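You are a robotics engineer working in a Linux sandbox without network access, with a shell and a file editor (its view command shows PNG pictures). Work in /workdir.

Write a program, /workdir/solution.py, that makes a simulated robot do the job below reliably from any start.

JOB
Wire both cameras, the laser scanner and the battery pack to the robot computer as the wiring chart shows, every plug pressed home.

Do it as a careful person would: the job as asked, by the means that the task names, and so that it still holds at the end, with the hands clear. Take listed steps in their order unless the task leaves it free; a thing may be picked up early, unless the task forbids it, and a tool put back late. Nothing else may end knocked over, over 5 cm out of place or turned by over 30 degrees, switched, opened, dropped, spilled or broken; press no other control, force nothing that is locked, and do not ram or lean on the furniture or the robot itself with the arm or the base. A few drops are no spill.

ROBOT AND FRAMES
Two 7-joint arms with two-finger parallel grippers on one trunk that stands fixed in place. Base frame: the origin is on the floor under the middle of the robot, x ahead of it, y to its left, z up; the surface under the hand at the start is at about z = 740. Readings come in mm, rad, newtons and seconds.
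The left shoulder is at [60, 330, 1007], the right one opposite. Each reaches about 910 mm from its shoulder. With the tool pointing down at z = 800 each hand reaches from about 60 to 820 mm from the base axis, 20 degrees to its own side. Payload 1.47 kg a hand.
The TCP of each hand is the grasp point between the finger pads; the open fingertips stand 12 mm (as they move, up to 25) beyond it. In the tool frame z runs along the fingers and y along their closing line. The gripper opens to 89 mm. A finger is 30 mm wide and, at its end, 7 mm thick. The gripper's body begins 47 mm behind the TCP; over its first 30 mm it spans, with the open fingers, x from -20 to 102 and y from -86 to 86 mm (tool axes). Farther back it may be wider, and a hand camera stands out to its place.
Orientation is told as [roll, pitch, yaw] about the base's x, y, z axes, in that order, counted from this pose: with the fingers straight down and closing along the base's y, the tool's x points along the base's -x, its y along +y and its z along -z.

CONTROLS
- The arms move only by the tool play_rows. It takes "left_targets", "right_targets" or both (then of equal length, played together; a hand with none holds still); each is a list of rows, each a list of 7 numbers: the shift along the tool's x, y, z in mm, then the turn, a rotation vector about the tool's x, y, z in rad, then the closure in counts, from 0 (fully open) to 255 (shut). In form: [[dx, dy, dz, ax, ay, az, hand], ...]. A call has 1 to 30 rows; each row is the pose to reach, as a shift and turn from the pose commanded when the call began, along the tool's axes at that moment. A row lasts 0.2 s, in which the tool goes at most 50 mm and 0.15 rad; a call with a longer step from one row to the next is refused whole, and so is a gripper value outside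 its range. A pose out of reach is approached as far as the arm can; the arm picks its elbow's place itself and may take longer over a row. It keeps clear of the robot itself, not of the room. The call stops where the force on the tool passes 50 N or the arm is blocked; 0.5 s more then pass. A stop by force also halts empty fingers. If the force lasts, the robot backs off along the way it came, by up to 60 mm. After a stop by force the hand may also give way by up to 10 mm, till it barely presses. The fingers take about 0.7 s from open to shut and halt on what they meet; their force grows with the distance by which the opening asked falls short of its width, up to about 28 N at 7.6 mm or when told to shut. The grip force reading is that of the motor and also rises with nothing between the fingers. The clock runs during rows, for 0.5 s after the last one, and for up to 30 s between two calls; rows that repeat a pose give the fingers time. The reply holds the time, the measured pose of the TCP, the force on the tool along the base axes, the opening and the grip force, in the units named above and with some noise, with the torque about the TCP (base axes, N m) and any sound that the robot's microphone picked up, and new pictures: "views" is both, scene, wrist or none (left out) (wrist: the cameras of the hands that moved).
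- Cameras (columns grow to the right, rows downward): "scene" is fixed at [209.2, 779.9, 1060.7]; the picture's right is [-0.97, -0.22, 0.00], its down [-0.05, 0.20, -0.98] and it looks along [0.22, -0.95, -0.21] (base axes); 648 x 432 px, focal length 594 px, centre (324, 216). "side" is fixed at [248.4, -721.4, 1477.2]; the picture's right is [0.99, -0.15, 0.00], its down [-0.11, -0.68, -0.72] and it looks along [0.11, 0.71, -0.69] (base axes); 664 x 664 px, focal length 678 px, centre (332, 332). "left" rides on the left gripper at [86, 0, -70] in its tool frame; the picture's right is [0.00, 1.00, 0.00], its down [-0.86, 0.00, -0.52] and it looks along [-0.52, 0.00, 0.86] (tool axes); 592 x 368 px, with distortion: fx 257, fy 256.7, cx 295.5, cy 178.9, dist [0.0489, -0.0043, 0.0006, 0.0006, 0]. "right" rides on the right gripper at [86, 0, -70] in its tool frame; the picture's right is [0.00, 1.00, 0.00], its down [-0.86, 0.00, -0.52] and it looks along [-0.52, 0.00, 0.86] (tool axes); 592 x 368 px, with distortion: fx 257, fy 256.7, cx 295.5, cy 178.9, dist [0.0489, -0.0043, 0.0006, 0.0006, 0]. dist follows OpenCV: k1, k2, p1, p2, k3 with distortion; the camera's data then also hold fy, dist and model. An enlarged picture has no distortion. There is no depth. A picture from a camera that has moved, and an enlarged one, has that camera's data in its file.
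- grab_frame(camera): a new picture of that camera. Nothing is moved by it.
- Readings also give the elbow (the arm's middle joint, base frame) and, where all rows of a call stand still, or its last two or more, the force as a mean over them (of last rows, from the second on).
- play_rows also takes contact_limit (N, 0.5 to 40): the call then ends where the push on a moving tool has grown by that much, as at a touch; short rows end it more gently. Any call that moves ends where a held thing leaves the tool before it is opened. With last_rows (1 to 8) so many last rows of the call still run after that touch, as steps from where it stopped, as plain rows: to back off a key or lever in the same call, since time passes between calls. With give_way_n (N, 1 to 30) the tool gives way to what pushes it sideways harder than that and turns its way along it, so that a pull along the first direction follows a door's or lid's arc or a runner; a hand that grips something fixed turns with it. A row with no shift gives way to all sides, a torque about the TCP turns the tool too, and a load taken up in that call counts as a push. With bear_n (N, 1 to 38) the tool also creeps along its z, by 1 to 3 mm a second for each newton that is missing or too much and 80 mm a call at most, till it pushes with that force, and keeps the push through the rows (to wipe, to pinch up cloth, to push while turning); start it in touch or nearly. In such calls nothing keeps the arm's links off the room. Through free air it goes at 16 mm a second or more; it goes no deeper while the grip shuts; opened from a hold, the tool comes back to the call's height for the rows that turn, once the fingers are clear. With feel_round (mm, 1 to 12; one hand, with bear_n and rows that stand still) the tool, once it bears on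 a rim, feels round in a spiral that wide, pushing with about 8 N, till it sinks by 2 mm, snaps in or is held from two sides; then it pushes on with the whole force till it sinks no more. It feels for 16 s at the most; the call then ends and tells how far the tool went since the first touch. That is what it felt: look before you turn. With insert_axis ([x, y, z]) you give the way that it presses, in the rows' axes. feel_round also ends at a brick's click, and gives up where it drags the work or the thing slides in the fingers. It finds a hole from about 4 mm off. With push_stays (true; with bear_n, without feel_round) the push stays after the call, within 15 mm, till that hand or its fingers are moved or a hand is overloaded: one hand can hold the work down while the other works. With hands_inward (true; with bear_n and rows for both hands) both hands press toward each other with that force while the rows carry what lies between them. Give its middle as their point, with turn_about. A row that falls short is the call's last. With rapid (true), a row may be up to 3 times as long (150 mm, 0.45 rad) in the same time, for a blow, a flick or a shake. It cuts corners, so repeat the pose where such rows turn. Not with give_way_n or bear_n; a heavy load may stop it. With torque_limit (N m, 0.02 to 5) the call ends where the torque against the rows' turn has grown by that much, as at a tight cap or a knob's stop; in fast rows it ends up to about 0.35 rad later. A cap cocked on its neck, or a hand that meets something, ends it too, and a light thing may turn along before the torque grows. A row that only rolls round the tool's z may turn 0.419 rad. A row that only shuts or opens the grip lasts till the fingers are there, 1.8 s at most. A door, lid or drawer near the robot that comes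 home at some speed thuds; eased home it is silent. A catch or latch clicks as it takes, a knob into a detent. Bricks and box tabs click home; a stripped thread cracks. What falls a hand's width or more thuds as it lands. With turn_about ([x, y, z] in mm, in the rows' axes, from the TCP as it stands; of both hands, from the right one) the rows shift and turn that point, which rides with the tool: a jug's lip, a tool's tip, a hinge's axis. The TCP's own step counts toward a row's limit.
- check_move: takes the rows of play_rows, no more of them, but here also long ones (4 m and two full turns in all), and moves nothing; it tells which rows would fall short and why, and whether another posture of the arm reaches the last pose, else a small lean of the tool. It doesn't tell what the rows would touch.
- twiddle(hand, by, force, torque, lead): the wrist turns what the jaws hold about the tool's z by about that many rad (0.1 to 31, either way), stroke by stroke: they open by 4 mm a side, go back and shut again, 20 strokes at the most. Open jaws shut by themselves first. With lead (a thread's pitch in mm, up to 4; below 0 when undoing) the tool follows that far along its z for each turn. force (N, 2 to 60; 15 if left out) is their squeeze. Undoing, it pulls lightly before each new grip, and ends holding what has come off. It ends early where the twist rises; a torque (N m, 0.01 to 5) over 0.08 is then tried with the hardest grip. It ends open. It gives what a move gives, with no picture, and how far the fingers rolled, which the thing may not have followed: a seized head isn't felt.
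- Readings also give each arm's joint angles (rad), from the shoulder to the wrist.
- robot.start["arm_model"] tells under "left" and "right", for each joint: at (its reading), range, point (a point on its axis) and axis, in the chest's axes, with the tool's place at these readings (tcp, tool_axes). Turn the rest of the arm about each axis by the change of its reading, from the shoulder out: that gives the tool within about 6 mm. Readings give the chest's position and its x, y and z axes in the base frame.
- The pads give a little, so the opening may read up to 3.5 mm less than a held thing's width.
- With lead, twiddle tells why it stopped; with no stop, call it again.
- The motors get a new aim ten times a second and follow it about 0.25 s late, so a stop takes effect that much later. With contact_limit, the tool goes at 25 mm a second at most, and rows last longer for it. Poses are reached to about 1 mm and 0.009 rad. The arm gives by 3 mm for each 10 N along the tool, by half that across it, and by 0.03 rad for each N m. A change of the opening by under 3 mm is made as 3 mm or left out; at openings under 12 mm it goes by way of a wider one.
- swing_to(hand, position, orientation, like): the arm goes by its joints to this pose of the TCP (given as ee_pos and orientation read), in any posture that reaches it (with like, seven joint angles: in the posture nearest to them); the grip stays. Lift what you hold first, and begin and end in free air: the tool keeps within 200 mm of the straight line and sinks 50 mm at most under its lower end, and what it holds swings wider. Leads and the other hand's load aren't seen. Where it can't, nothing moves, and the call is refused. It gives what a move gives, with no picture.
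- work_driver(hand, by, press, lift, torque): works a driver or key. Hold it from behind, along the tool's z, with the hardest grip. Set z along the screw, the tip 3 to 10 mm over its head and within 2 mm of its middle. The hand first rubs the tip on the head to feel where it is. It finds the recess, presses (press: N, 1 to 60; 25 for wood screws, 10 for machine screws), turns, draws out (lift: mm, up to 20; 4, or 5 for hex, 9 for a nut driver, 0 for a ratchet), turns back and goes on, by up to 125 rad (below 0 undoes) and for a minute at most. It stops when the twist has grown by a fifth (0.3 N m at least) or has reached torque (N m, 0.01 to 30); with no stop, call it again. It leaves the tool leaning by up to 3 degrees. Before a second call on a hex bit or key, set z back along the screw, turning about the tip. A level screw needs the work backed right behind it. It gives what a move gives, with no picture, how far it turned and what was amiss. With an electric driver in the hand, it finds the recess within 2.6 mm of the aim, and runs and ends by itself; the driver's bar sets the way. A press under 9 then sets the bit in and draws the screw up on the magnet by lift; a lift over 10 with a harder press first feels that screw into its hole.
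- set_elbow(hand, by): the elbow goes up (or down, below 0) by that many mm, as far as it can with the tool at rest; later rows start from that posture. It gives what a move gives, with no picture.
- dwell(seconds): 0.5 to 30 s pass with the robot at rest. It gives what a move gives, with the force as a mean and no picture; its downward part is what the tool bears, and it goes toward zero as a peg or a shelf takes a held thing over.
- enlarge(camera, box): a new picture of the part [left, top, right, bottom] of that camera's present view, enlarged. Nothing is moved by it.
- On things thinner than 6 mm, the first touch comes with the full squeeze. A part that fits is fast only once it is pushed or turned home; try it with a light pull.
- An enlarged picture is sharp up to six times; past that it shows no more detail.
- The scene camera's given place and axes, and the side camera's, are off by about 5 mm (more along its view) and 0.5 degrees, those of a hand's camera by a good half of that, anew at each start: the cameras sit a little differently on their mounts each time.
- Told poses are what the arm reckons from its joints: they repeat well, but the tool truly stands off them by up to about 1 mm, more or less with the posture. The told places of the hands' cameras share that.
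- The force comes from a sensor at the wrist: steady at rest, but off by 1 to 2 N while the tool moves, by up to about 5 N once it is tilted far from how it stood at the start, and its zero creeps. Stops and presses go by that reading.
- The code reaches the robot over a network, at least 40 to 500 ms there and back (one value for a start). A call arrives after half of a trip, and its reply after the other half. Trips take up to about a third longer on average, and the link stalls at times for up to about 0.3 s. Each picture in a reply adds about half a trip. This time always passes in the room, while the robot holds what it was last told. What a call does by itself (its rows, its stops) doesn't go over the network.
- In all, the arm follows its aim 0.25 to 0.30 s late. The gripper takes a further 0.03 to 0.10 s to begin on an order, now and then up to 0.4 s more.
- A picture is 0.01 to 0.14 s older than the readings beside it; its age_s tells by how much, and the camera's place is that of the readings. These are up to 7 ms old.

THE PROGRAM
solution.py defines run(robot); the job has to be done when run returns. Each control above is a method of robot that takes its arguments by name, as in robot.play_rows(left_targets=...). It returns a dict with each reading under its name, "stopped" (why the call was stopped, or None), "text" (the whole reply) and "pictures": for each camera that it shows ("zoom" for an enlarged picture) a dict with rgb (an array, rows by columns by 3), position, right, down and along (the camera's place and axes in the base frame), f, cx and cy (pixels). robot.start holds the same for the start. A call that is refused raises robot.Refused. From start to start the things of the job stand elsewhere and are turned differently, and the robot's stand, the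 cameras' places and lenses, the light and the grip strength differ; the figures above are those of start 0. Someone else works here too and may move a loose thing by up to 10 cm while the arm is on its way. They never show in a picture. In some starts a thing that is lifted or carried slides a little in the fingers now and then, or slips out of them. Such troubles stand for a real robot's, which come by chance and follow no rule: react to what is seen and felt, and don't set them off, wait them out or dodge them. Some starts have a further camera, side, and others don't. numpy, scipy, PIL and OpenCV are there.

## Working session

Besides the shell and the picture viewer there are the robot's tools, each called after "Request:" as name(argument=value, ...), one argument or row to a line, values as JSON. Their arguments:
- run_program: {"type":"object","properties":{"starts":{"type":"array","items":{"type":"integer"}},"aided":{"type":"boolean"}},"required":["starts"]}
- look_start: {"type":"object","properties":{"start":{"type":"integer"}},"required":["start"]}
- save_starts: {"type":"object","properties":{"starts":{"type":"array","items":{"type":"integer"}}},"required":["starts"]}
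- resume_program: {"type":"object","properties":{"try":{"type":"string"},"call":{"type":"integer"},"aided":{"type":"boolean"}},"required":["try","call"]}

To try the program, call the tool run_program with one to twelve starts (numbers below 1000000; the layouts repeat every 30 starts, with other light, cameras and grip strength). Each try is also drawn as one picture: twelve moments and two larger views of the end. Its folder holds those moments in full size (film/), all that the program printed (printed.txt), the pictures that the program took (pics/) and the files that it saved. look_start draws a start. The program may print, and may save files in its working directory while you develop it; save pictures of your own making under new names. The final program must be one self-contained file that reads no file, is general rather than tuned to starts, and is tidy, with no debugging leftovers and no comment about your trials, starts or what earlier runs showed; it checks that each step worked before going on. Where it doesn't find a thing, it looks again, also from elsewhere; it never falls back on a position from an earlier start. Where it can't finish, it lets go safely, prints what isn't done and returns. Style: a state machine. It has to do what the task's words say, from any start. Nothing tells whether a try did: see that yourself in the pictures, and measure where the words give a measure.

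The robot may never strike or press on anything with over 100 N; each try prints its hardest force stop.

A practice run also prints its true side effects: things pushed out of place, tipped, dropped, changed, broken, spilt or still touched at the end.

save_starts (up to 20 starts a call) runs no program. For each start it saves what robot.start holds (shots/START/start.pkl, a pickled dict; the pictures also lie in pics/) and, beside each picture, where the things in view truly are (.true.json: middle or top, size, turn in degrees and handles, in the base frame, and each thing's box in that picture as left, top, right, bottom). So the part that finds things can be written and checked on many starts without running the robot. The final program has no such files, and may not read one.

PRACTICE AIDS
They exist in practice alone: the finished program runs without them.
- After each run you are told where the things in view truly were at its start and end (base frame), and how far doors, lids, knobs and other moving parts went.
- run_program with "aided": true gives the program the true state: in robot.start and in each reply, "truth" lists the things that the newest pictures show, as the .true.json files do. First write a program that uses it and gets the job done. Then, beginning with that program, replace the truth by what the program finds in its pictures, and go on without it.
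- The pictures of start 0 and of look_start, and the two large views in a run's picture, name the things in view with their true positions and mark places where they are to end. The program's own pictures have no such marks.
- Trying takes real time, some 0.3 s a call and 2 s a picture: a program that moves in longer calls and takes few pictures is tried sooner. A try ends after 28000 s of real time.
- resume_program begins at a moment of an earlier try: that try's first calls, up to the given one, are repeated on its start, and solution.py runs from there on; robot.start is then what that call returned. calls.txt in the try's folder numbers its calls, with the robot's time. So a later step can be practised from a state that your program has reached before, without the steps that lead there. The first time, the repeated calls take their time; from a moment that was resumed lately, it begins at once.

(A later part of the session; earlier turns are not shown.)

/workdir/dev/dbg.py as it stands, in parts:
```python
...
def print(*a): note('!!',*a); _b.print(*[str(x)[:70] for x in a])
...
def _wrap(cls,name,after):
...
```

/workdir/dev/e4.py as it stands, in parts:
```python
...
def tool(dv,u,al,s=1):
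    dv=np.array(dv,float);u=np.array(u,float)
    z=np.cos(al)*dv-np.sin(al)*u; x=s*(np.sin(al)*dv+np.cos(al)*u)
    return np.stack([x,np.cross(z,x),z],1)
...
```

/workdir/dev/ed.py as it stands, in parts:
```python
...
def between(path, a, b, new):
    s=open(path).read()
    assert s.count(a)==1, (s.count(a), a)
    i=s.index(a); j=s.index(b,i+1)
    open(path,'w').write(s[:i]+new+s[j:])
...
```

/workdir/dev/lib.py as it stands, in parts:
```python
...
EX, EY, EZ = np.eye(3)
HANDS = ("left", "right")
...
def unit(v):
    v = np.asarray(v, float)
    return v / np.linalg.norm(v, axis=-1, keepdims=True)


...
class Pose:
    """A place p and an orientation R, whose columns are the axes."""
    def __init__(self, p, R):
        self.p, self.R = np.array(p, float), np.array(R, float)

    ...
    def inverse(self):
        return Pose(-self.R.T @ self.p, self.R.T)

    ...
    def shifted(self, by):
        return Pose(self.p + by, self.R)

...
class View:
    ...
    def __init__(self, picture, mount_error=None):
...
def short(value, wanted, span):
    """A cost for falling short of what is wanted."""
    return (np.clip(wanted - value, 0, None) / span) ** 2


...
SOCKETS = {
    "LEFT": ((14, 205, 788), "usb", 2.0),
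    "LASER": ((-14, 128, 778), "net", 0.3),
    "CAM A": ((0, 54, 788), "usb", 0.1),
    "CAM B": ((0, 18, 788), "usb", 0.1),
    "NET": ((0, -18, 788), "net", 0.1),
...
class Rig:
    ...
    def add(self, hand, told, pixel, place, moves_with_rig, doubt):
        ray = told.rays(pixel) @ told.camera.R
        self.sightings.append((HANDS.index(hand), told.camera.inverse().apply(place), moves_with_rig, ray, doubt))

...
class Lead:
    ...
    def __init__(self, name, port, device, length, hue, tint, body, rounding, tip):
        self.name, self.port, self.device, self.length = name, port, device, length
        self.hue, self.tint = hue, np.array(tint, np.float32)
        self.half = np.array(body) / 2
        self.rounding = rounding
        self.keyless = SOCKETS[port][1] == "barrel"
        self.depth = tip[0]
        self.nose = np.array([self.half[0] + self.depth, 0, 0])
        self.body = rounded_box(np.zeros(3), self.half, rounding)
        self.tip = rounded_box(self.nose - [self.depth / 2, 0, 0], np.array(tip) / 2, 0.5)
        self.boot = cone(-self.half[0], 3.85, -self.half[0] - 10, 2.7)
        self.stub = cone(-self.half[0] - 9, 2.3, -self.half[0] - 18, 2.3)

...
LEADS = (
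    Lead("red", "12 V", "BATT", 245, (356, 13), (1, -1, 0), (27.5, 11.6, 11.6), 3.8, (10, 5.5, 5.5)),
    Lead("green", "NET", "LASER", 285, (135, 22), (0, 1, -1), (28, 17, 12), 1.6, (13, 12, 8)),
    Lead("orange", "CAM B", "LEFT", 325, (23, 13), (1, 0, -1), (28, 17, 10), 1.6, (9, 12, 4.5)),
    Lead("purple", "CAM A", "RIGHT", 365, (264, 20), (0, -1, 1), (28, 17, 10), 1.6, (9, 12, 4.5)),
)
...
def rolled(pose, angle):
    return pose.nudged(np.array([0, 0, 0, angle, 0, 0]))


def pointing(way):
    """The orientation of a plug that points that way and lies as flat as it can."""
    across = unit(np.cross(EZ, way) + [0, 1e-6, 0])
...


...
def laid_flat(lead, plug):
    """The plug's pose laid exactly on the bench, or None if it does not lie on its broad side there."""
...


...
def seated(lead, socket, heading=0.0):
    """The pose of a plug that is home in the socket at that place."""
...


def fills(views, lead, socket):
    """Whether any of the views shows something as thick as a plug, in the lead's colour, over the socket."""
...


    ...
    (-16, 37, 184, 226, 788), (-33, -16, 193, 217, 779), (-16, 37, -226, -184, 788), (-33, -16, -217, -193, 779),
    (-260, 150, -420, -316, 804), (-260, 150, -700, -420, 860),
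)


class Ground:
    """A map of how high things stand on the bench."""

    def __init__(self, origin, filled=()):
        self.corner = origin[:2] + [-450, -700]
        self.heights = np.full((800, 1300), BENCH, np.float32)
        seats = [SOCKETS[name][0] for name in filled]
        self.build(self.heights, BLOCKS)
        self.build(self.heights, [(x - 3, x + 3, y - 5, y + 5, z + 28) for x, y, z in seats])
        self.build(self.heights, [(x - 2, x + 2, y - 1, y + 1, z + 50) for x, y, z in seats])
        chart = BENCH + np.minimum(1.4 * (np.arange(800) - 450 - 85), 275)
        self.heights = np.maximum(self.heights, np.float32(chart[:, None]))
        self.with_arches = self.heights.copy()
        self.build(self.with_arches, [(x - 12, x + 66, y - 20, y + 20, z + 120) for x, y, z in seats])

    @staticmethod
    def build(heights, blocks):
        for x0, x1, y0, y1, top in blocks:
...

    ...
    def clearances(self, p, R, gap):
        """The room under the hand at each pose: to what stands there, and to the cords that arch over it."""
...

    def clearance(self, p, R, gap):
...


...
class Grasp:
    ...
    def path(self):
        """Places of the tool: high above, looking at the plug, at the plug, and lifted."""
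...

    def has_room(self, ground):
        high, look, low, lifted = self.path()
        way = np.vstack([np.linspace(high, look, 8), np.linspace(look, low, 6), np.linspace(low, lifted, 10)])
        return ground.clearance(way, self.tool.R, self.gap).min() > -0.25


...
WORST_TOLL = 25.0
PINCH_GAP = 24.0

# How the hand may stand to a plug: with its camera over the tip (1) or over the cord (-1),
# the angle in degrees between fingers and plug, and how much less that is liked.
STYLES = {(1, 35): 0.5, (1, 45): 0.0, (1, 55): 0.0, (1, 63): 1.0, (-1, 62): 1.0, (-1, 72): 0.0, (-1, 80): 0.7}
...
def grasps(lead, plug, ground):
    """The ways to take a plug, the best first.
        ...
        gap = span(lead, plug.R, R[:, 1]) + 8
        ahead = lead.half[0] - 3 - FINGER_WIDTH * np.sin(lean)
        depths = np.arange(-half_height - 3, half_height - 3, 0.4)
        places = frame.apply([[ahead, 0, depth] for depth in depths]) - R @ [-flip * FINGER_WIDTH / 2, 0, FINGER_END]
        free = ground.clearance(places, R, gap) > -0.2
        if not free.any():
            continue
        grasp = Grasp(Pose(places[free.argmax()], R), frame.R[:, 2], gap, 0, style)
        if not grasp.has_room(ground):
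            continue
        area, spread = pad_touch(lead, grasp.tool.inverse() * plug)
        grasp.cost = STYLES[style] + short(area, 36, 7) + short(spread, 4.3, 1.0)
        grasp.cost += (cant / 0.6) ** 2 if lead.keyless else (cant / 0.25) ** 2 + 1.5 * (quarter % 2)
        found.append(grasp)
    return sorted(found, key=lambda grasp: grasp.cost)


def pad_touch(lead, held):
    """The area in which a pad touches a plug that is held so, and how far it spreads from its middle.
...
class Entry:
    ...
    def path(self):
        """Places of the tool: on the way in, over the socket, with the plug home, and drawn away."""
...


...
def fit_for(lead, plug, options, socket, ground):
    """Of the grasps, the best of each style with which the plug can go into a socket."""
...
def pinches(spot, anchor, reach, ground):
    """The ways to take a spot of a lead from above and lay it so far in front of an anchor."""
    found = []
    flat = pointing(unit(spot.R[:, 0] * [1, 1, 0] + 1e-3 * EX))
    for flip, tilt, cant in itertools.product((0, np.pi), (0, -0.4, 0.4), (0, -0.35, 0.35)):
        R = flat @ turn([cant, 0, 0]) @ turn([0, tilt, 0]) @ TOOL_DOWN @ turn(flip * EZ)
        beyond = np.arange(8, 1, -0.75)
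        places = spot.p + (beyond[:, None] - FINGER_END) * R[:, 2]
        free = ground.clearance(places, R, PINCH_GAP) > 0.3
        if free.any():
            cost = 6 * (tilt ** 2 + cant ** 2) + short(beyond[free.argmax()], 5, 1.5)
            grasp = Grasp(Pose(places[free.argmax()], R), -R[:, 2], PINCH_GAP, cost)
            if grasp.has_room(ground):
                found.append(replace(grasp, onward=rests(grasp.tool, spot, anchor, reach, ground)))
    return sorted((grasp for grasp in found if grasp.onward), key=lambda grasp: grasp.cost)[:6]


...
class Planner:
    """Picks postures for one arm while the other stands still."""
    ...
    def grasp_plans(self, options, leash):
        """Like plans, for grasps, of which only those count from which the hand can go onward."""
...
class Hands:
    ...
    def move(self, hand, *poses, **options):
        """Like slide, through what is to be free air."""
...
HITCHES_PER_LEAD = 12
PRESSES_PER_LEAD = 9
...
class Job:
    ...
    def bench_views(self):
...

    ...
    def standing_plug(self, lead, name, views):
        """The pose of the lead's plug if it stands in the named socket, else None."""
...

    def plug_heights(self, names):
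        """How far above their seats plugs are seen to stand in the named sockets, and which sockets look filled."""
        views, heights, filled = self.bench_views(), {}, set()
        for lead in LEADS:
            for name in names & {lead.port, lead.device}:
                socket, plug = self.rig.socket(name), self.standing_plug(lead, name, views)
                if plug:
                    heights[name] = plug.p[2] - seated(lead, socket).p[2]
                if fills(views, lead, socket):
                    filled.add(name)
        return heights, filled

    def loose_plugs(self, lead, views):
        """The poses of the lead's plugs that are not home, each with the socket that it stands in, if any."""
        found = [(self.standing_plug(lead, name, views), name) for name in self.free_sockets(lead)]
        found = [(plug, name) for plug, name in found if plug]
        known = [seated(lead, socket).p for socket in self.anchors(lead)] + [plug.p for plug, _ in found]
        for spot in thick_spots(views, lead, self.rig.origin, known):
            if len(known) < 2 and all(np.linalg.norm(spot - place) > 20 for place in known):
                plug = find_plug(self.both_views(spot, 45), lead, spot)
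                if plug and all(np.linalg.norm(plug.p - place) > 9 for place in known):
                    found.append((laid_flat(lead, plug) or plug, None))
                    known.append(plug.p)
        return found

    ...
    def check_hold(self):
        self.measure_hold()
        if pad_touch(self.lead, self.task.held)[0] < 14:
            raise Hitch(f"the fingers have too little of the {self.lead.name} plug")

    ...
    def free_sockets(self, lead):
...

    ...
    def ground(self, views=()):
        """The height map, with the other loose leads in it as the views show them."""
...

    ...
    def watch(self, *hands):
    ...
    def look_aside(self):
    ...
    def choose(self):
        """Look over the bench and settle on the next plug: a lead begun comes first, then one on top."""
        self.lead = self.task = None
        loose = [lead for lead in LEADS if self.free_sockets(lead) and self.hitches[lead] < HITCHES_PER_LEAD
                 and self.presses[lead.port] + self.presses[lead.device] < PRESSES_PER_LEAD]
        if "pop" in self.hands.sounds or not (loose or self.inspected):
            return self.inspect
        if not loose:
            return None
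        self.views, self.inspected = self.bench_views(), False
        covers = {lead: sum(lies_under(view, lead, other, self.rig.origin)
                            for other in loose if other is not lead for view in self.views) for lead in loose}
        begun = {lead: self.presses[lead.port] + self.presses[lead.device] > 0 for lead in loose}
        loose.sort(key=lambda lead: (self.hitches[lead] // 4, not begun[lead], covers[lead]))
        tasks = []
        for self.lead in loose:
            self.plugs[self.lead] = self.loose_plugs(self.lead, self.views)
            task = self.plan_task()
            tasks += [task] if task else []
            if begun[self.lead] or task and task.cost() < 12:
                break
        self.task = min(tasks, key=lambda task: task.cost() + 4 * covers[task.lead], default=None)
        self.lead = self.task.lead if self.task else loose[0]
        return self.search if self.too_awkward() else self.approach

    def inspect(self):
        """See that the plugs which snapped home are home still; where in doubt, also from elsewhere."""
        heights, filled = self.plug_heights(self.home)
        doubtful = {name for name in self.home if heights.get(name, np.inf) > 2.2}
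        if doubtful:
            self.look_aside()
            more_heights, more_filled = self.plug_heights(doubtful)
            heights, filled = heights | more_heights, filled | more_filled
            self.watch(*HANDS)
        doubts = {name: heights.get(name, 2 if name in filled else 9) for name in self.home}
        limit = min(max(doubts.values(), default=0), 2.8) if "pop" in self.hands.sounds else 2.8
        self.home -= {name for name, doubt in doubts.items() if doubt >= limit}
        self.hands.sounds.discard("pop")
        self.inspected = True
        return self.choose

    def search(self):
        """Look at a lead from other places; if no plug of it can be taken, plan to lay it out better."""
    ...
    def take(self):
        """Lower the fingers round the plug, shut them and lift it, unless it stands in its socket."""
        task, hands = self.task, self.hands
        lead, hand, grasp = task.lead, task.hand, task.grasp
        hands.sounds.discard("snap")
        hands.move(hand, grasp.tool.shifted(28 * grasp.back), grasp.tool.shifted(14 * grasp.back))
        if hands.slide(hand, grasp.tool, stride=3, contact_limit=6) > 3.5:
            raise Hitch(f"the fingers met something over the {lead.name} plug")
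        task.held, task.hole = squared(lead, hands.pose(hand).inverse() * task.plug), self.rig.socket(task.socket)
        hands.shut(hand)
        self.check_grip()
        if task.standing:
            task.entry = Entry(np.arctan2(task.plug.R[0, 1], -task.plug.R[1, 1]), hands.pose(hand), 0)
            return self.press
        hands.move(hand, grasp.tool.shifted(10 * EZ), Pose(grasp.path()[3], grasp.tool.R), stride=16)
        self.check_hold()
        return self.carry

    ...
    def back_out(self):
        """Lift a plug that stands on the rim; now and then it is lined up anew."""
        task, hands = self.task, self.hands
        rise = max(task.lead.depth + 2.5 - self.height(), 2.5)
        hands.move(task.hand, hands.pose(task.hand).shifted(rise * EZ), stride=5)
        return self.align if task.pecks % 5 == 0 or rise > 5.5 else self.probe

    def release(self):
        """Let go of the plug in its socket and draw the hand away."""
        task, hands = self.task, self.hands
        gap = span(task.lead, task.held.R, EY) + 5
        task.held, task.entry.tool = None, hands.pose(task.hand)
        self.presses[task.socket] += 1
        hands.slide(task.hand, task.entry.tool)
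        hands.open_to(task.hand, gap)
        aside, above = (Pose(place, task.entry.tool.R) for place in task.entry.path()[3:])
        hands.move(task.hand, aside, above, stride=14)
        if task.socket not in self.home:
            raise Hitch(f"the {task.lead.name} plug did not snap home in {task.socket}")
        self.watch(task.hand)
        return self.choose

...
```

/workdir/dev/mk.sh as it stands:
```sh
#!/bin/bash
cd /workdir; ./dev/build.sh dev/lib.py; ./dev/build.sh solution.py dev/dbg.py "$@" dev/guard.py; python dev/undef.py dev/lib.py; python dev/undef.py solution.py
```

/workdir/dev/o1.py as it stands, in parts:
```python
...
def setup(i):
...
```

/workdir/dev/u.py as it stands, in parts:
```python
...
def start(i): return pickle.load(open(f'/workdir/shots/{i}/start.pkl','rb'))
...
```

View /tmp/m.png

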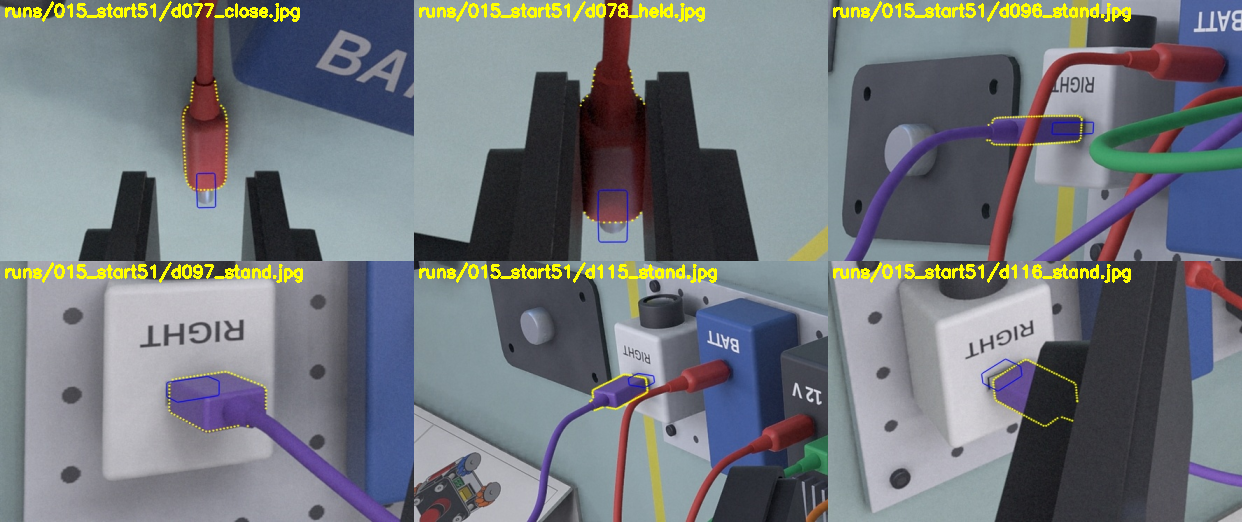

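```bash
cd /workdir && cat dev/dbg.py dev/guard.py; ls dev
```

```text
# ---------------------------------------------------------------- DEV LOGGING
import builtins as _b, sys as _sys, os as _os
BUDGET=(170,500)
np.set_printoptions(precision=1,suppress=True,linewidth=220)
_log=open('log.txt','w')
def note(*a): _b.print(*a,file=_log,flush=True)
def print(*a): note('!!',*a); _b.print(*[str(x)[:70] for x in a])
def _P(P): return f"p{P.p} d{(P.R[:,0]*100).round().astype(int)} roll{np.degrees(np.arctan2(P.R[2,1],P.R[2,2])):.0f}"
def _H(P):
    d=P.R[:,0]; return f"p{P.p} lean{np.degrees(np.arctan2(d[0],d[2])):.1f} yaw{np.degrees(d[1]):.1f} roll{(np.degrees(np.arctan2(P.R[1,2],-P.R[1,1]))+90)%180-90:.1f}"
def _T(J,L,P):
    c=P.p+P.R[:,0]*(L.depth-10)/2; T=[np.array(t['centre'])-c for t in J.hands.readings.get('truth') or [] if t['name']==L.name+' plug']
    return 'true-est'+str(min(T,key=np.linalg.norm)) if T else ''
_n=[0]
def _draw(name,v,L,P):
    k=1.0; im=np.clip(255*(v.rgb[:,:,::-1]/255.)**.75,0,255).astype(np.uint8).copy()
    if P is not None and v.scale(P.p)>0:
        pts,_=outline(v,L,P)
        for q in v.project(pts): cv2.circle(im,tuple(np.round(q*8).astype(int)),7,(0,255,255),-1,cv2.LINE_AA,3)
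        cv2.polylines(im,[np.round(hull(v,P.apply(L.tip))[1]*8).astype(np.int32)],True,(255,0,0),1,cv2.LINE_AA,3)
    _n[0]+=1; cv2.imwrite(f'd{_n[0]:03d}_{name}.jpg',im); return f'd{_n[0]:03d}'
def _keep(name,**k):
    def pk(x):
        if isinstance(x,Pose): return ('pose',x.p,x.R)
        if isinstance(x,View): return ('view',cv2.imencode('.png',x.rgb)[1],x.camera.p,x.camera.R,x.f,x.centre,x.covers)
        if isinstance(x,Lead): return ('lead',x.name)
        if isinstance(x,list): return [pk(y) for y in x]
        return x
    _pickle.dump({a:pk(b) for a,b in k.items()},open(f'k{_n[0]:03d}_{name}.pkl','wb'))
_fits=[]
_fp=fit_plug
def fit_plug(views,lead,pose,*a,**k):
    r=_fp(views,lead,pose,*a,**k); _fits.append((views,r,pose)); return r
def _wrap(cls,name,after):
    if not hasattr(cls,name): return
    f=getattr(cls,name)
    @functools.wraps(f)
    def g(self,*a,**k):
        _fits.clear() if cls is Job else None; t=_time.process_time()
        try: r=f(self,*a,**k)
        except Hitch:
            if cls is Job and _fits and self.task:
                v,(P,sh),P0=_fits[-1]; note('  fail',_draw('fail_'+name,v[0],self.task.lead,P),[x[1][1].round(2).tolist() for x in _fits][:6],_T(self,self.task.lead,P0))
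                _keep('fail_'+name,views=v,lead=self.task.lead,before=P0,tool=self.hands.pose(self.task.hand),gap=self.hands.gap(self.task.hand),truth=self.hands.readings.get('truth')); _fits.clear()
            raise
        after(self,r,_time.process_time()-t,*a,**k); return r
    setattr(cls,name,g)
def _call(s,r,t,control,**k):
    s.ncall=getattr(s,'ncall',0)+1
    if control in('play_rows','swing_to'):
        h=k.get('hand') or ('left' if 'left_targets' in k else 'right'); x=r['text']
        extra=[l for l in x.split('\n') if not l.startswith(('left','right','clock','chest','stops so far','stopped')) and l.strip()]
        note(f"    #{s.ncall} {control[:5]} {h[0]} t{r['clock']:.0f} p{np.array(r[h+'_ee_pos'])} q{s.joints(h)} F{np.array(r[h+'_contact_force'])} M{np.array(r[h+'_moment'])*100} gap{r[h+'_finger_gap']}",(r['stopped'] or '')[:90],' | '.join(extra)[:200])
_wrap(Hands,'call',_call)
_fpl=find_plug
def find_plug(views,lead,near):
    P=_fpl(views,lead,near)
    if P is None: note('  noplug',lead.name,near,[_draw('none',v,lead,None) for v in views]); _keep('none',views=views,lead=lead,near=near)
    else: note('  plug',lead.name,_P(P.shifted(-_J[0].rig.origin)),_fp(views,lead,P,(1,))[1].round(2).tolist(),_T(_J[0],lead,P),[_draw('far',v,lead,P) for v in views][0]); _keep('far',views=views,lead=lead,near=near,pose=P)
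    return P
def _pt(s,r,t,*a):
    p=r and r.plans[0]; lead=s.lead
    note(f'#{s.hands.ncall} TASK',lead.name,'NONE' if r is None else f"{r.socket} {'STANDING ' if r.standing else ''}{r.hand} y{r.plug.p[1]-s.rig.origin[1]:.0f} plan{p.cost:.1f} grasp{p.option.cost:.1f} {p.option.style} {_H(p.option.tool.inverse()*r.plug)}",f'cpu{t:.1f}')
_wrap(Job,'plan_task',_pt); _wrap(Job,'plan_fetch',_pt)
def _ap(s,r,t):
    k=s.task; v,(P,sh),P0=_fits[-1]; note(' close',_P(k.plug.shifted(-s.rig.origin)),f'cost{k.grasp.cost:.1f}',k.grasp.style,_H(k.grasp.tool.inverse()*k.plug),sh.round(2).tolist(),_T(s,k.lead,k.plug),_draw('close',v[0],k.lead,k.plug))
    _keep('close',views=v,lead=k.lead,before=P0,pose=P,truth=s.hands.readings.get('truth'))
_wrap(Job,'approach',_ap)
def _mh(s,r,t):
    k=s.task; T=s.hands.pose(k.hand); P=T*k.held; v=_fits[0][0][0]; note(' held',_H(k.held),'area',pad_touch(k.lead,k.held)[0],'gap',s.hands.gap(k.hand),_fp([v],k.lead,P,(1,))[1].round(2).tolist(),_T(s,k.lead,P),_draw('held',v,k.lead,P))
    _keep('held',views=[v],lead=k.lead,before=_fits[0][2],pose=P,tool=T,gap=s.hands.gap(k.hand),truth=s.hands.readings.get('truth'))
_wrap(Job,'measure_hold',_mh)
def _ss(s,r,t,*a): note(' sockets',len(r),'origin',s.rig.origin,*([n+str(p-s.rig.socket(n)) for n,p in r.items()] if len(a[1])==1 else [s.rig.mount_error(h).p for h in HANDS]))
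_wrap(Job,'sight_sockets',_ss)
_fs=find_standing
def find_standing(views,lead,socket):
    P=_fs(views,lead,socket); S=seated(lead,socket); Q=P or S
    note('  standing',lead.name,None if P is None else P.p-S.p,_fp(views,lead,Q,(1,))[1].round(2).tolist(),_T(_J[0],lead,S),[_draw('stand',v,lead,Q) for v in views][0]); return P
def _F(s): return s.hands.force(s.task.hand)
def _tip(s):
    k=s.task; a=k.entry.away(); return ((s.hands.pose(k.hand)*k.held).apply(k.lead.nose)-k.hole)@np.array([a,np.cross(EZ,a),EZ]).T
_steps=[]
def _pr(s,r,t): _steps.clear(); _steps.append(('at',_tip(s),_F(s)))
_wrap(Job,'probe',_pr)
def _sl(h,r,t,*a,**k):
    s=_J[0]
    if k.get('stride')==2 and s.task.held and s.task.entry: _steps.append(('',_tip(s),_F(s)))
_wrap(Hands,'slide',_sl)
def _ps(s,r,t):
    k=s.task; a=k.entry.away(); M=np.array([a,np.cross(EZ,a),EZ]).T; f0=_steps[0][2] if _steps[0][0] else 0*_steps[0][2]
    note(' press',k.pecks,r.__name__,'SNAP' if 'snap' in s.hands.sounds else '','at',_steps[0][1],' '.join('%.1f@%.0f'%(-p[2],(f-f0)[2]) for _,p,f in _steps[1:]),'end',_steps[-1][1][:2],((_steps[-1][2]-f0)@M)[:2]); _steps.clear()
_wrap(Job,'press',_ps); _wrap(Job,'push_home',lambda s,r,t:(note(' PUSH_HOME',s.task.socket in s.home),_ps(s,r,t)))
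def _sw(h,r,t,hand,q):
    if not r: note(' REFUSED',hand,np.round(h.joints(hand),2).tolist(),np.round(q,2).tolist())
_wrap(Hands,'swing',_sw)
def _cr(s,r,t): k=s.task; note(' entry head%.0f'%np.degrees(k.entry.heading),'away',k.entry.away()[:2],'cost%.1f'%k.entry.cost)
_wrap(Job,'carry',_cr)
def _in(s,r,t): note('INSPECT home',sorted(s.home))
_wrap(Job,'inspect',_in)
for _nm in ('search','fetch','lay_down'): _wrap(Job,_nm,lambda s,r,t,n=_nm: note(f'#{s.hands.ncall} DONE',n))
def _rw(s,r,t,hand,*a,**k): note('    # off',s.pose(hand).p-s.aims[hand].p)
_wrap(Hands,'rows',_rw); _wrap(Hands,'enlarge',_rw)
BUDGET=(950,2700)
_J=[]
def main(robot):
    _J.append(Job(robot))
    try: _J[0].run()
    except Exception:
        import traceback; note(traceback.format_exc()); _b.print(traceback.format_exc()[-300:])


# ---------------------------------------------------------------- DEV GUARD
import time as _time, pickle as _pickle
class OutOfBudget(BaseException):
    pass
class Guard:
    def __init__(s, robot, calls=400, secs=900):
        s._r=robot; s._n=0; s._calls=calls; s._secs=secs; s._t=_time.time(); s.start=robot.start; s.Refused=robot.Refused; s.spent={}
    def __getattr__(s,name):
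        f=getattr(s._r,name)
        def call(**kw):
            s._n+=1
            if s._n>s._calls or _time.time()-s._t>s._secs: raise OutOfBudget()
            t=_time.time()
            try: return f(**kw)
            finally:
                e=s.spent.setdefault(name,[0,0]); e[0]+=1; e[1]=round(e[1]+_time.time()-t,1)
        return call
def run(robot):
    g=Guard(robot,*BUDGET)

    try: main(g)
    except OutOfBudget: print('OUT OF BUDGET')
    note('real',round(_time.time()-g._t),'cpu',round(_time.process_time()),g.spent)
base0.py
build.sh
c1.py
dbg.py
e1.py
e2.py
e3.py
e4.py
e5.py
ed.py
f1.py
guard.py
h1.py
h2.py
k1.py
kin.py
lib.py
mk.sh
mont.py
o1.py
o2.py
o3.py
o4.py
o5.py
o6.py
out
p1.py
p2.py
p3.py
q1.py
r1.py
r2.py
r3.py
r3b.py
s1.py
s2.py
s3.py
s4.py
seg.sh
show.sh
src_009
src_012
src_013
t1.py
t2.py
t3.py
t4.py
t5.py
u.py
undef.py
v1.py
w1.py
w2.py
w3.py
w4.py
x1.py
x2.py
```

```bash
cd /workdir && cp -r src dev/src_015 && cat dev/o1.py && cat dev/ed.py && nproc
```

```text
from p1 import *
import time
class FH:
    def __init__(s,st): s.arms={h:Arm(st,h) for h in HANDS}; s.q={h:np.array(st[h+'_joint angles']) for h in HANDS}; s.hubs={h:[s.q[h],*HUBS] for h in HANDS}
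    def joints(s,h): return s.q[h]
def setup(i):
    b=[t for t in truth(i) if t['name']=='battery'][0]['centre']; o=np.array([b[0]+80,b[1]+352,0.]); H=FH(start(i)); G=Ground(o)
    for h in HANDS:
        p=Planner(H,h,G).plans([watch_stand(o,h)])
        if not p: print(i,'no watch',h)
        else: H.q[h]=p[0].postures[-1]
    return o,H,G
if __name__=='__main__':
  for i in eval(sys.argv[1]):
    o,H,G=setup(i); t=time.time(); row=[]
    for L in LEADS:
        Ps=sorted([P for l,P,_ in tplugs(i) if l is L],key=lambda P:P.p[1]); row.append('|%s%.0f'%(L.name[0],Ps[0].p[0]-o[0]))
        for n,P in enumerate(Ps):
          op=None
          for s in (L.port,L.device):
            tc=trailing_cost(L,P,[Ps[1-n]],s,Rig(o))
            if tc>12: continue
            op=op or grasps(L,P,G); W=fit_for(L,P,op,o+SOCKETS[s][0],G)
            pl=[Planner(H,h,G).grasp_plans(W,(o,np.inf)) for h in HANDS]
            row.append('-+'[n]+s.replace(' ','')+'%.0f:'%tc+'/'.join('-' if not p else '%.0f%s'%(p[0].cost,'ab'[p[0].option.style[0]<0]) for p in pl))
    print(i,o[:2],*row,round(time.time()-t),flush=True)
def sub(path, old, new):
    s=open(path).read()
    assert s.count(old)==1, (s.count(old), path, old[:70])
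    open(path,'w').write(s.replace(old,new))
def between(path, a, b, new):
    s=open(path).read()
    assert s.count(a)==1, (s.count(a), a)
    i=s.index(a); j=s.index(b,i+1)
    open(path,'w').write(s[:i]+new+s[j:])
J,G,F,H,C,E,D='src/j_job.py','src/g_plan.py','src/f_plug.py','src/h_hands.py','src/c_arm.py','src/e_rig.py','dev/dbg.py'
2
```

```bash
cd /workdir && python - <<'E'
import sys; sys.path.insert(0,'dev'); from ed import *
sub(G,'''        self.build(self.with_arches, [(x - 12, x + 66, y - 20, y + 20, z + 120) for x, y, z in seats])
''','''        self.build(self.with_arches, [(x - 12, x + 66, y - 20, y + 20, z + 120) for x, y, z in seats])
        spans = [sorted(SOCKETS[name][0][1] for name in lead.sockets) for lead in LEADS if lead.sockets <= filled]
        self.build(self.with_arches, [(-12, 45, *ends, ARCH_TOP) for ends in spans])
''')
sub(G,'def __init__(self, origin, filled=()):','def __init__(self, origin, filled=frozenset()):')
sub(G,'''    (-260, 150, -420, -316, 804), (-260, 150, -700, -420, 860),
)
''','''    (-260, 150, -420, -316, 804), (-260, 150, -700, -420, 860),
)
ARCH_TOP = 895  # of a lead that has both plugs home
''')
sub(G,'''    def has_room(self, ground):
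        high, look, low, lifted = self.path()
        way = np.vstack([np.linspace(high, look, 8), np.linspace(look, low, 6), np.linspace(low, lifted, 10)])
        return ground.clearance(way, self.tool.R, self.gap).min() > -0.25
''','''    def crowding(self, ground):
        """A cost for reaching in among arching cords, where the hand may catch; infinite without room."""
        high, look, low, lifted = self.path()
        way = np.vstack([np.linspace(high, look, 8), np.linspace(look, low, 6), np.linspace(low, lifted, 10)])
        room, room_to_arches = (rooms.min() for rooms in ground.clearances(way, self.tool.R, self.gap))
        return short(max(room_to_arches, -55), -7, 12) if room > -0.25 else np.inf
''')
sub(G,'''        if not grasp.has_room(ground):
            continue
        area, spread = pad_touch(lead, grasp.tool.inverse() * plug)
        grasp.cost = STYLES[style] + short(area, 36, 7) + short(spread, 4.3, 1.0)
        grasp.cost += (cant / 0.6) ** 2 if lead.keyless else (cant / 0.25) ** 2 + 1.5 * (quarter % 2)
        found.append(grasp)
''','''        area, spread = pad_touch(lead, grasp.tool.inverse() * plug)
        grasp.cost = STYLES[style] + short(area, 36, 7) + short(spread, 4.3, 1.0) + grasp.crowding(ground)
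        grasp.cost += (cant / 0.6) ** 2 if lead.keyless else (cant / 0.25) ** 2 + 1.5 * (quarter % 2)
        if area > LEAST_TOUCH + 5 and np.isfinite(grasp.cost):
            found.append(grasp)
''')
sub(G,'''            if grasp.has_room(ground):
                found.append''','''            grasp.cost += grasp.crowding(ground)
            if np.isfinite(grasp.cost):
                found.append''')
sub(G,'PINCH_GAP = 24.0\n','PINCH_GAP = 24.0\nLEAST_TOUCH = 14  # square mm of a pad on a plug\n')
sub(J,'self.task.held)[0] < 14:','self.task.held)[0] < LEAST_TOUCH:')
sub(F,'''        self.hue, self.tint = hue''','''        self.sockets = {port, device}
        self.hue, self.tint = hue''')
E
grep -n "lead.port, lead.device\|lead.port\] +" src/*.py; ./dev/mk.sh; cat dev/p1.py | head -30
```

```text
src/j_job.py:92:            for name in names & {lead.port, lead.device}:
src/j_job.py:136:        return [name for name in (lead.port, lead.device) if name not in self.home]
src/j_job.py:139:        return [self.rig.socket(name) for name in (lead.port, lead.device) if name in self.home]
src/j_job.py:310:                 and self.presses[lead.port] + self.presses[lead.device] < PRESSES_PER_LEAD]
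src/j_job.py:318:        begun = {lead: self.presses[lead.port] + self.presses[lead.device] > 0 for lead in loose}
unused []
unused methods []
long []
from v1 import *
exec(open('lib.py').read())
np.set_printoptions(precision=2,suppress=True,linewidth=200)
cal=pickle.load(open('out/cal.pkl','rb'))
def cview(i,k):
    p=S[i]['shots'][k]; m=cal['m'][cal['st'].index(i),HANDS.index(p['hand'])]
    return View(p,Pose(m[:3],turn(m[3:])))
def tplugs(i):
    T=[t for t in truth(i) if 'plug' in t['name']]; out=[]
    for t in T:
        L=[l for l in LEADS if l.name in t['name']][0]; o=[u for u in T if u['name']==t['name'] and u is not t][0]
        y=np.radians(t['yaw']); d=np.array([-np.sin(y),np.cos(y),0]); d*=np.sign(d@(np.array(t['centre'])-o['centre']))
        out.append((L,Pose(np.array(t['centre'])-d*(L.depth-10)/2,np.stack([d,np.cross(EZ,d),EZ],1)),t))
    return out
def draw(v,L,P,half=34,size=260):
    c=v.project(P.p); s=v.scale(P.p); k=size/(2*half*s)
    M=np.array([[k,0,size/2-k*c[0]],[0,k,size/2-k*c[1]]]); im=cv2.warpAffine(v.rgb,M,(size,size),flags=cv2.INTER_CUBIC)
    if im.mean()<60: im=np.clip(im*2.0,0,255).astype(np.uint8)
    im=im[:,:,::-1].copy()
    pts,_=outline(v,L,P)
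    for q in v.project(pts)*k+M[:,2]: cv2.circle(im,tuple(np.round(q*8).astype(int)),5,(0,255,255),-1,cv2.LINE_AA,3)
    cv2.polylines(im,[np.round((hull(v,P.apply(L.tip))[1]*k+M[:,2])*8).astype(np.int32)],True,(255,0,0),1,cv2.LINE_AA,3)
    return im
if __name__=='__main__':
  ims=[];lab=[]
  for i in S:
    for L,P,t in tplugs(i):
        ks=[k for k in S[i]['shots'] if k.split('_')[0] in('near','far','prez','pre','plug0','plug1','plug2')]
        vs=[(k,cview(i,k)) for k in ks]; vs=[(k,v) for k,v in vs if v.scale(P.p)>1.2 and v.shows(v.project(P.p),25*v.scale(P.p))]
        if len(vs)<2: continue
```

```bash
cd /workdir && python - <<'E'
import sys; sys.path.insert(0,'dev'); from ed import *
sub(F,'self.sockets = {port, device}','self.sockets = (port, device)')
sub(G,'''        spans = [sorted(SOCKETS[name][0][1] for name in lead.sockets) for lead in LEADS if lead.sockets <= filled]
''','''        spans = [sorted(SOCKETS[name][0][1] for name in lead.sockets)
                 for lead in LEADS if all(name in filled for name in lead.sockets)]
''')
sub(G,'filled=frozenset()','filled=()')
sub(J,'names & {lead.port, lead.device}','names.intersection(lead.sockets)')
sub(J,'[name for name in (lead.port, lead.device) if name not in self.home]','[name for name in lead.sockets if name not in self.home]')
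sub(J,'for name in (lead.port, lead.device) if name in self.home]','for name in lead.sockets if name in self.home]')
sub(J,'''        loose = [lead for lead in LEADS if self.free_sockets(lead) and self.hitches[lead] < HITCHES_PER_LEAD
                 and self.presses[lead.port] + self.presses[lead.device] < PRESSES_PER_LEAD]
''','''        loose = [lead for lead in LEADS if self.free_sockets(lead)
                 and self.hitches[lead] < HITCHES_PER_LEAD and self.presses[lead] < PRESSES_PER_LEAD]
''')
sub(J,'''        begun = {lead: self.presses[lead.port] + self.presses[lead.device] > 0 for lead in loose}
        loose.sort(key=lambda lead: (self.hitches[lead] // 4, not begun[lead], covers[lead]))
''','''        loose.sort(key=lambda lead: (self.hitches[lead] // 4, not self.presses[lead], covers[lead]))
''')
sub(J,'if begun[self.lead] or task and','if self.presses[self.lead] or task and')
sub(J,'self.presses[task.socket] += 1','self.presses[task.lead] += 1')
# inspection
between(J,'    def plug_heights(self, names):','    def loose_plugs','''    def seat_misses(self, names):
        """How far from their seats plugs are seen to stand in the named sockets, and which sockets look filled."""
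        views, misses, filled = self.bench_views(), {}, set()
        for lead in LEADS:
            for name in names.intersection(lead.sockets):
                socket, plug = self.rig.socket(name), self.standing_plug(lead, name, views)
                if plug:
                    off = plug.p - seated(lead, socket).p
                    misses[name] = np.hypot(max(off[2], 0), 0.8 * np.hypot(*off[:2]))
                if fills(views, lead, socket):
                    filled.add(name)
        return misses, filled

''')
between(J,'        heights, filled = self.plug_heights(self.home)','        limit = min(','''        misses, filled = self.seat_misses(self.home)
        doubtful = {name for name in self.home if misses.get(name, np.inf) > 2.2}
        if doubtful:
            self.look_aside()
            more_misses, more_filled = self.seat_misses(doubtful)
            misses, filled = misses | more_misses, filled | more_filled
            self.watch(*HANDS)
        doubts = {name: misses.get(name, 2 if name in filled else 9) for name in self.home}
''')
sub(J,'''            return self.press
        hands.move(hand, grasp.tool.shifted(10 * EZ)''','''            return self.press if task.plug.R[2, 0] < -0.99 else self.back_out
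        hands.move(hand, grasp.tool.shifted(10 * EZ)''')
sub(J,'"""Lift a plug that stands on the rim; now and then it is lined up anew."""','"""Lift a plug that stands on the rim or askew; now and then it is lined up anew."""')
E
./dev/mk.sh
cat > dev/o7.py <<'E'
# replay second-plug plans from logs, with and without the arch cost
from o1 import *
import re,glob
cases=[]
for f in sorted(glob.glob('../runs/01[45]_start*/log.txt')):
    st=int(re.search(r'start(\d+)',f)[1]); home=set(); last=None; task=None; seen=set()
    for l in open(f):
        m=re.match(r'  plug (\w+) p\[(.*?)\] d\[(.*?)\] roll(-?\d+)',l)
        if m: last=m
        m=re.match(r'#\d+ TASK (\w+) (.*?) (left|right) y',l)
        if m:
            task=m; L=[x for x in LEADS if x.name==m[1]][0]
            if m[2] in SOCKETS and any(n in home for n in L.sockets) and m[2] not in seen:
                seen.add(m[2]); d=unit(np.array(last[3].split(),float))
                cases.append((st,set(home),L,m[2],rolled(Pose(np.array(last[2].split(),float),pointing(d)),np.radians(int(last[4]))),l.split(' p[')[0].split(' y')[1]))
        if l.startswith(' press') and 'SNAP' in l: home.add(task[2])
k,n=map(int,sys.argv[1:3]); cr=Grasp.crowding
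for st,home,L,s,P,txt in cases[k::n]:
    o,H,_=setup(st%30); P=P.shifted(o); G=Ground(o,home); P=laid_flat(L,P) or P
    a=o+SOCKETS[[x for x in L.sockets if x!=s][0]][0]; leash=(a+38*EZ,0.8*L.length+30)
    res=[]
    for use in (0,1):
        Grasp.crowding=cr if use else (lambda g,gr: 0 if np.isfinite(cr(g,gr)) else np.inf)
        W=fit_for(L,P,grasps(L,P,G),o+SOCKETS[s][0],G)
        pl=sorted([p for h in HANDS for p in Planner(H,h,G).grasp_plans(W,leash)],key=lambda p:p.cost)
        res.append('none' if not pl else '%.1f %s crowd%.1f'%(pl[0].cost,pl[0].option.style,cr(pl[0].option,G)))
        if pl and cr(pl[0].option,G)<0.5: break
    print(st,L.name,s,len(home),(P.p-o).round()[:2],(P.R[:2,0]*10).round(),*res,sep=' | ',flush=True)
E
cd dev; (timeout 560 python o7.py 0 2 > /tmp/a.txt 2>&1 & timeout 560 python o7.py 1 2 > /tmp/b.txt 2>&1; wait); cat /tmp/a.txt /tmp/b.txt | grep -v 'crowd0.[0-4]$\|^xx' | head -40; cat /tmp/a.txt /tmp/b.txt | wc -l;  cat /tmp/a.txt /tmp/b.txt | grep 'crowd.*crowd' 
```

```text
unused []
unused methods []
long []
1 [475. 120.   0.]
4 [625.  70.   0.]
6 [525.  70.   0.]
15 [525. -80.   0.]
17 | green | NET | 5 | [ -93. -110.] | [-4. -9.] | none | none
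21 | red | BATT | 5 | [ -54. -206.] | [-7. -6.] | none | none
1 [475. 120.   0.]
4 [625.  70.   0.]
6 [525.  70.   0.]
15 [525. -80.   0.]
21 | purple | CAM A | 7 | [-237. -144.] | [-10.  -2.] | none | none
51 | red | BATT | 7 | [ -88. -118.] | [-9. -4.] | 10.1 (-1, 80) crowd16.0 | 26.1 (-1, 80) crowd16.0
72
23 | orange | CAM B | 5 | [-113.  -33.] | [-7. -7.] | 4.4 (1, 55) crowd15.9 | 4.5 (1, 63) crowd0.0
25 | orange | LEFT | 5 | [-187.  145.] | [-10.  -0.] | 24.1 (1, 45) crowd7.1 | 26.9 (-1, 80) crowd0.0
18 | purple | RIGHT | 7 | [-200. -176.] | [-9. -5.] | 11.3 (1, 35) crowd16.0 | 11.3 (-1, 72) crowd0.0
20 | green | NET | 3 | [-118.  -94.] | [-7. -7.] | 3.3 (1, 55) crowd16.0 | 5.0 (-1, 72) crowd0.0
25 | purple | RIGHT | 7 | [-186. -186.] | [-9. -5.] | 7.0 (1, 35) crowd16.0 | 12.8 (-1, 72) crowd0.0
26 | red | BATT | 3 | [-80. 132.] | [-6.  7.] | 4.5 (-1, 72) crowd5.6 | 4.6 (-1, 72) crowd0.0
28 | purple | RIGHT | 7 | [-192. -184.] | [-9. -5.] | 6.3 (1, 35) crowd16.0 | 6.7 (1, 45) crowd0.0
29 | orange | CAM B | 7 | [-94. -37.] | [-7. -7.] | 3.8 (1, 55) crowd16.0 | 4.1 (1, 63) crowd0.0
47 | red | BATT | 3 | [-57. 111.] | [-6.  4.] | 7.1 (1, 35) crowd16.0 | 10.2 (1, 55) crowd0.0
51 | red | BATT | 7 | [ -88. -118.] | [-9. -4.] | 10.1 (-1, 80) crowd16.0 | 26.1 (-1, 80) crowd16.0
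```

```bash
cd /workdir && cat >> dev/dbg.py.add <<'E'
E
rm dev/dbg.py.add; python - <<'E'
import sys; sys.path.insert(0,'dev'); from ed import *
sub(D,"_wrap(Job,'inspect',_in)\n","_wrap(Job,'inspect',_in)\n_wrap(Job,'calibrate',lambda s,r,t:_pickle.dump(s.rig.__dict__,open('rig.pkl','wb')))\n")
E
./dev/mk.sh
```

```text
unused []
unused methods []
long []
```

Request:
save_starts(
  starts=[51,1001,2002,3003,4004,5005,6006,7007,8008,9009,123456,654321],
)

```text
shots/51: start.pkl, pics/000_scene.true.json, pics/000_right.true.json, pics/000_left.true.json, pics/000_side.true.json
shots/1001: start.pkl, pics/000_scene.true.json, pics/000_right.true.json, pics/000_left.true.json, pics/000_side.true.json
shots/2002: start.pkl, pics/000_scene.true.json, pics/000_right.true.json, pics/000_left.true.json, pics/000_side.true.json
shots/3003: start.pkl, pics/000_scene.true.json, pics/000_right.true.json, pics/000_left.true.json, pics/000_side.true.json
shots/4004: start.pkl, pics/000_scene.true.json, pics/000_right.true.json, pics/000_left.true.json, pics/000_side.true.json
shots/5005: start.pkl, pics/000_scene.true.json, pics/000_right.true.json, pics/000_left.true.json, pics/000_side.true.json
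shots/6006: start.pkl, pics/000_scene.true.json, pics/000_right.true.json, pics/000_left.true.json, pics/000_side.true.json
shots/7007: start.pkl, pics/000_scene.true.json, pics/000_right.true.json, pics/000_left.true.json, pics/000_side.true.json
shots/8008: start.pkl, pics/000_scene.true.json, pics/000_right.true.json, pics/000_left.true.json, pics/000_side.true.json
shots/9009: start.pkl, pics/000_scene.true.json, pics/000_right.true.json, pics/000_left.true.json, pics/000_side.true.json
shots/123456: start.pkl, pics/000_scene.true.json, pics/000_right.true.json, pics/000_left.true.json, pics/000_side.true.json
shots/654321: start.pkl, pics/000_scene.true.json, pics/000_right.true.json, pics/000_left.true.json, pics/000_side.true.json
```

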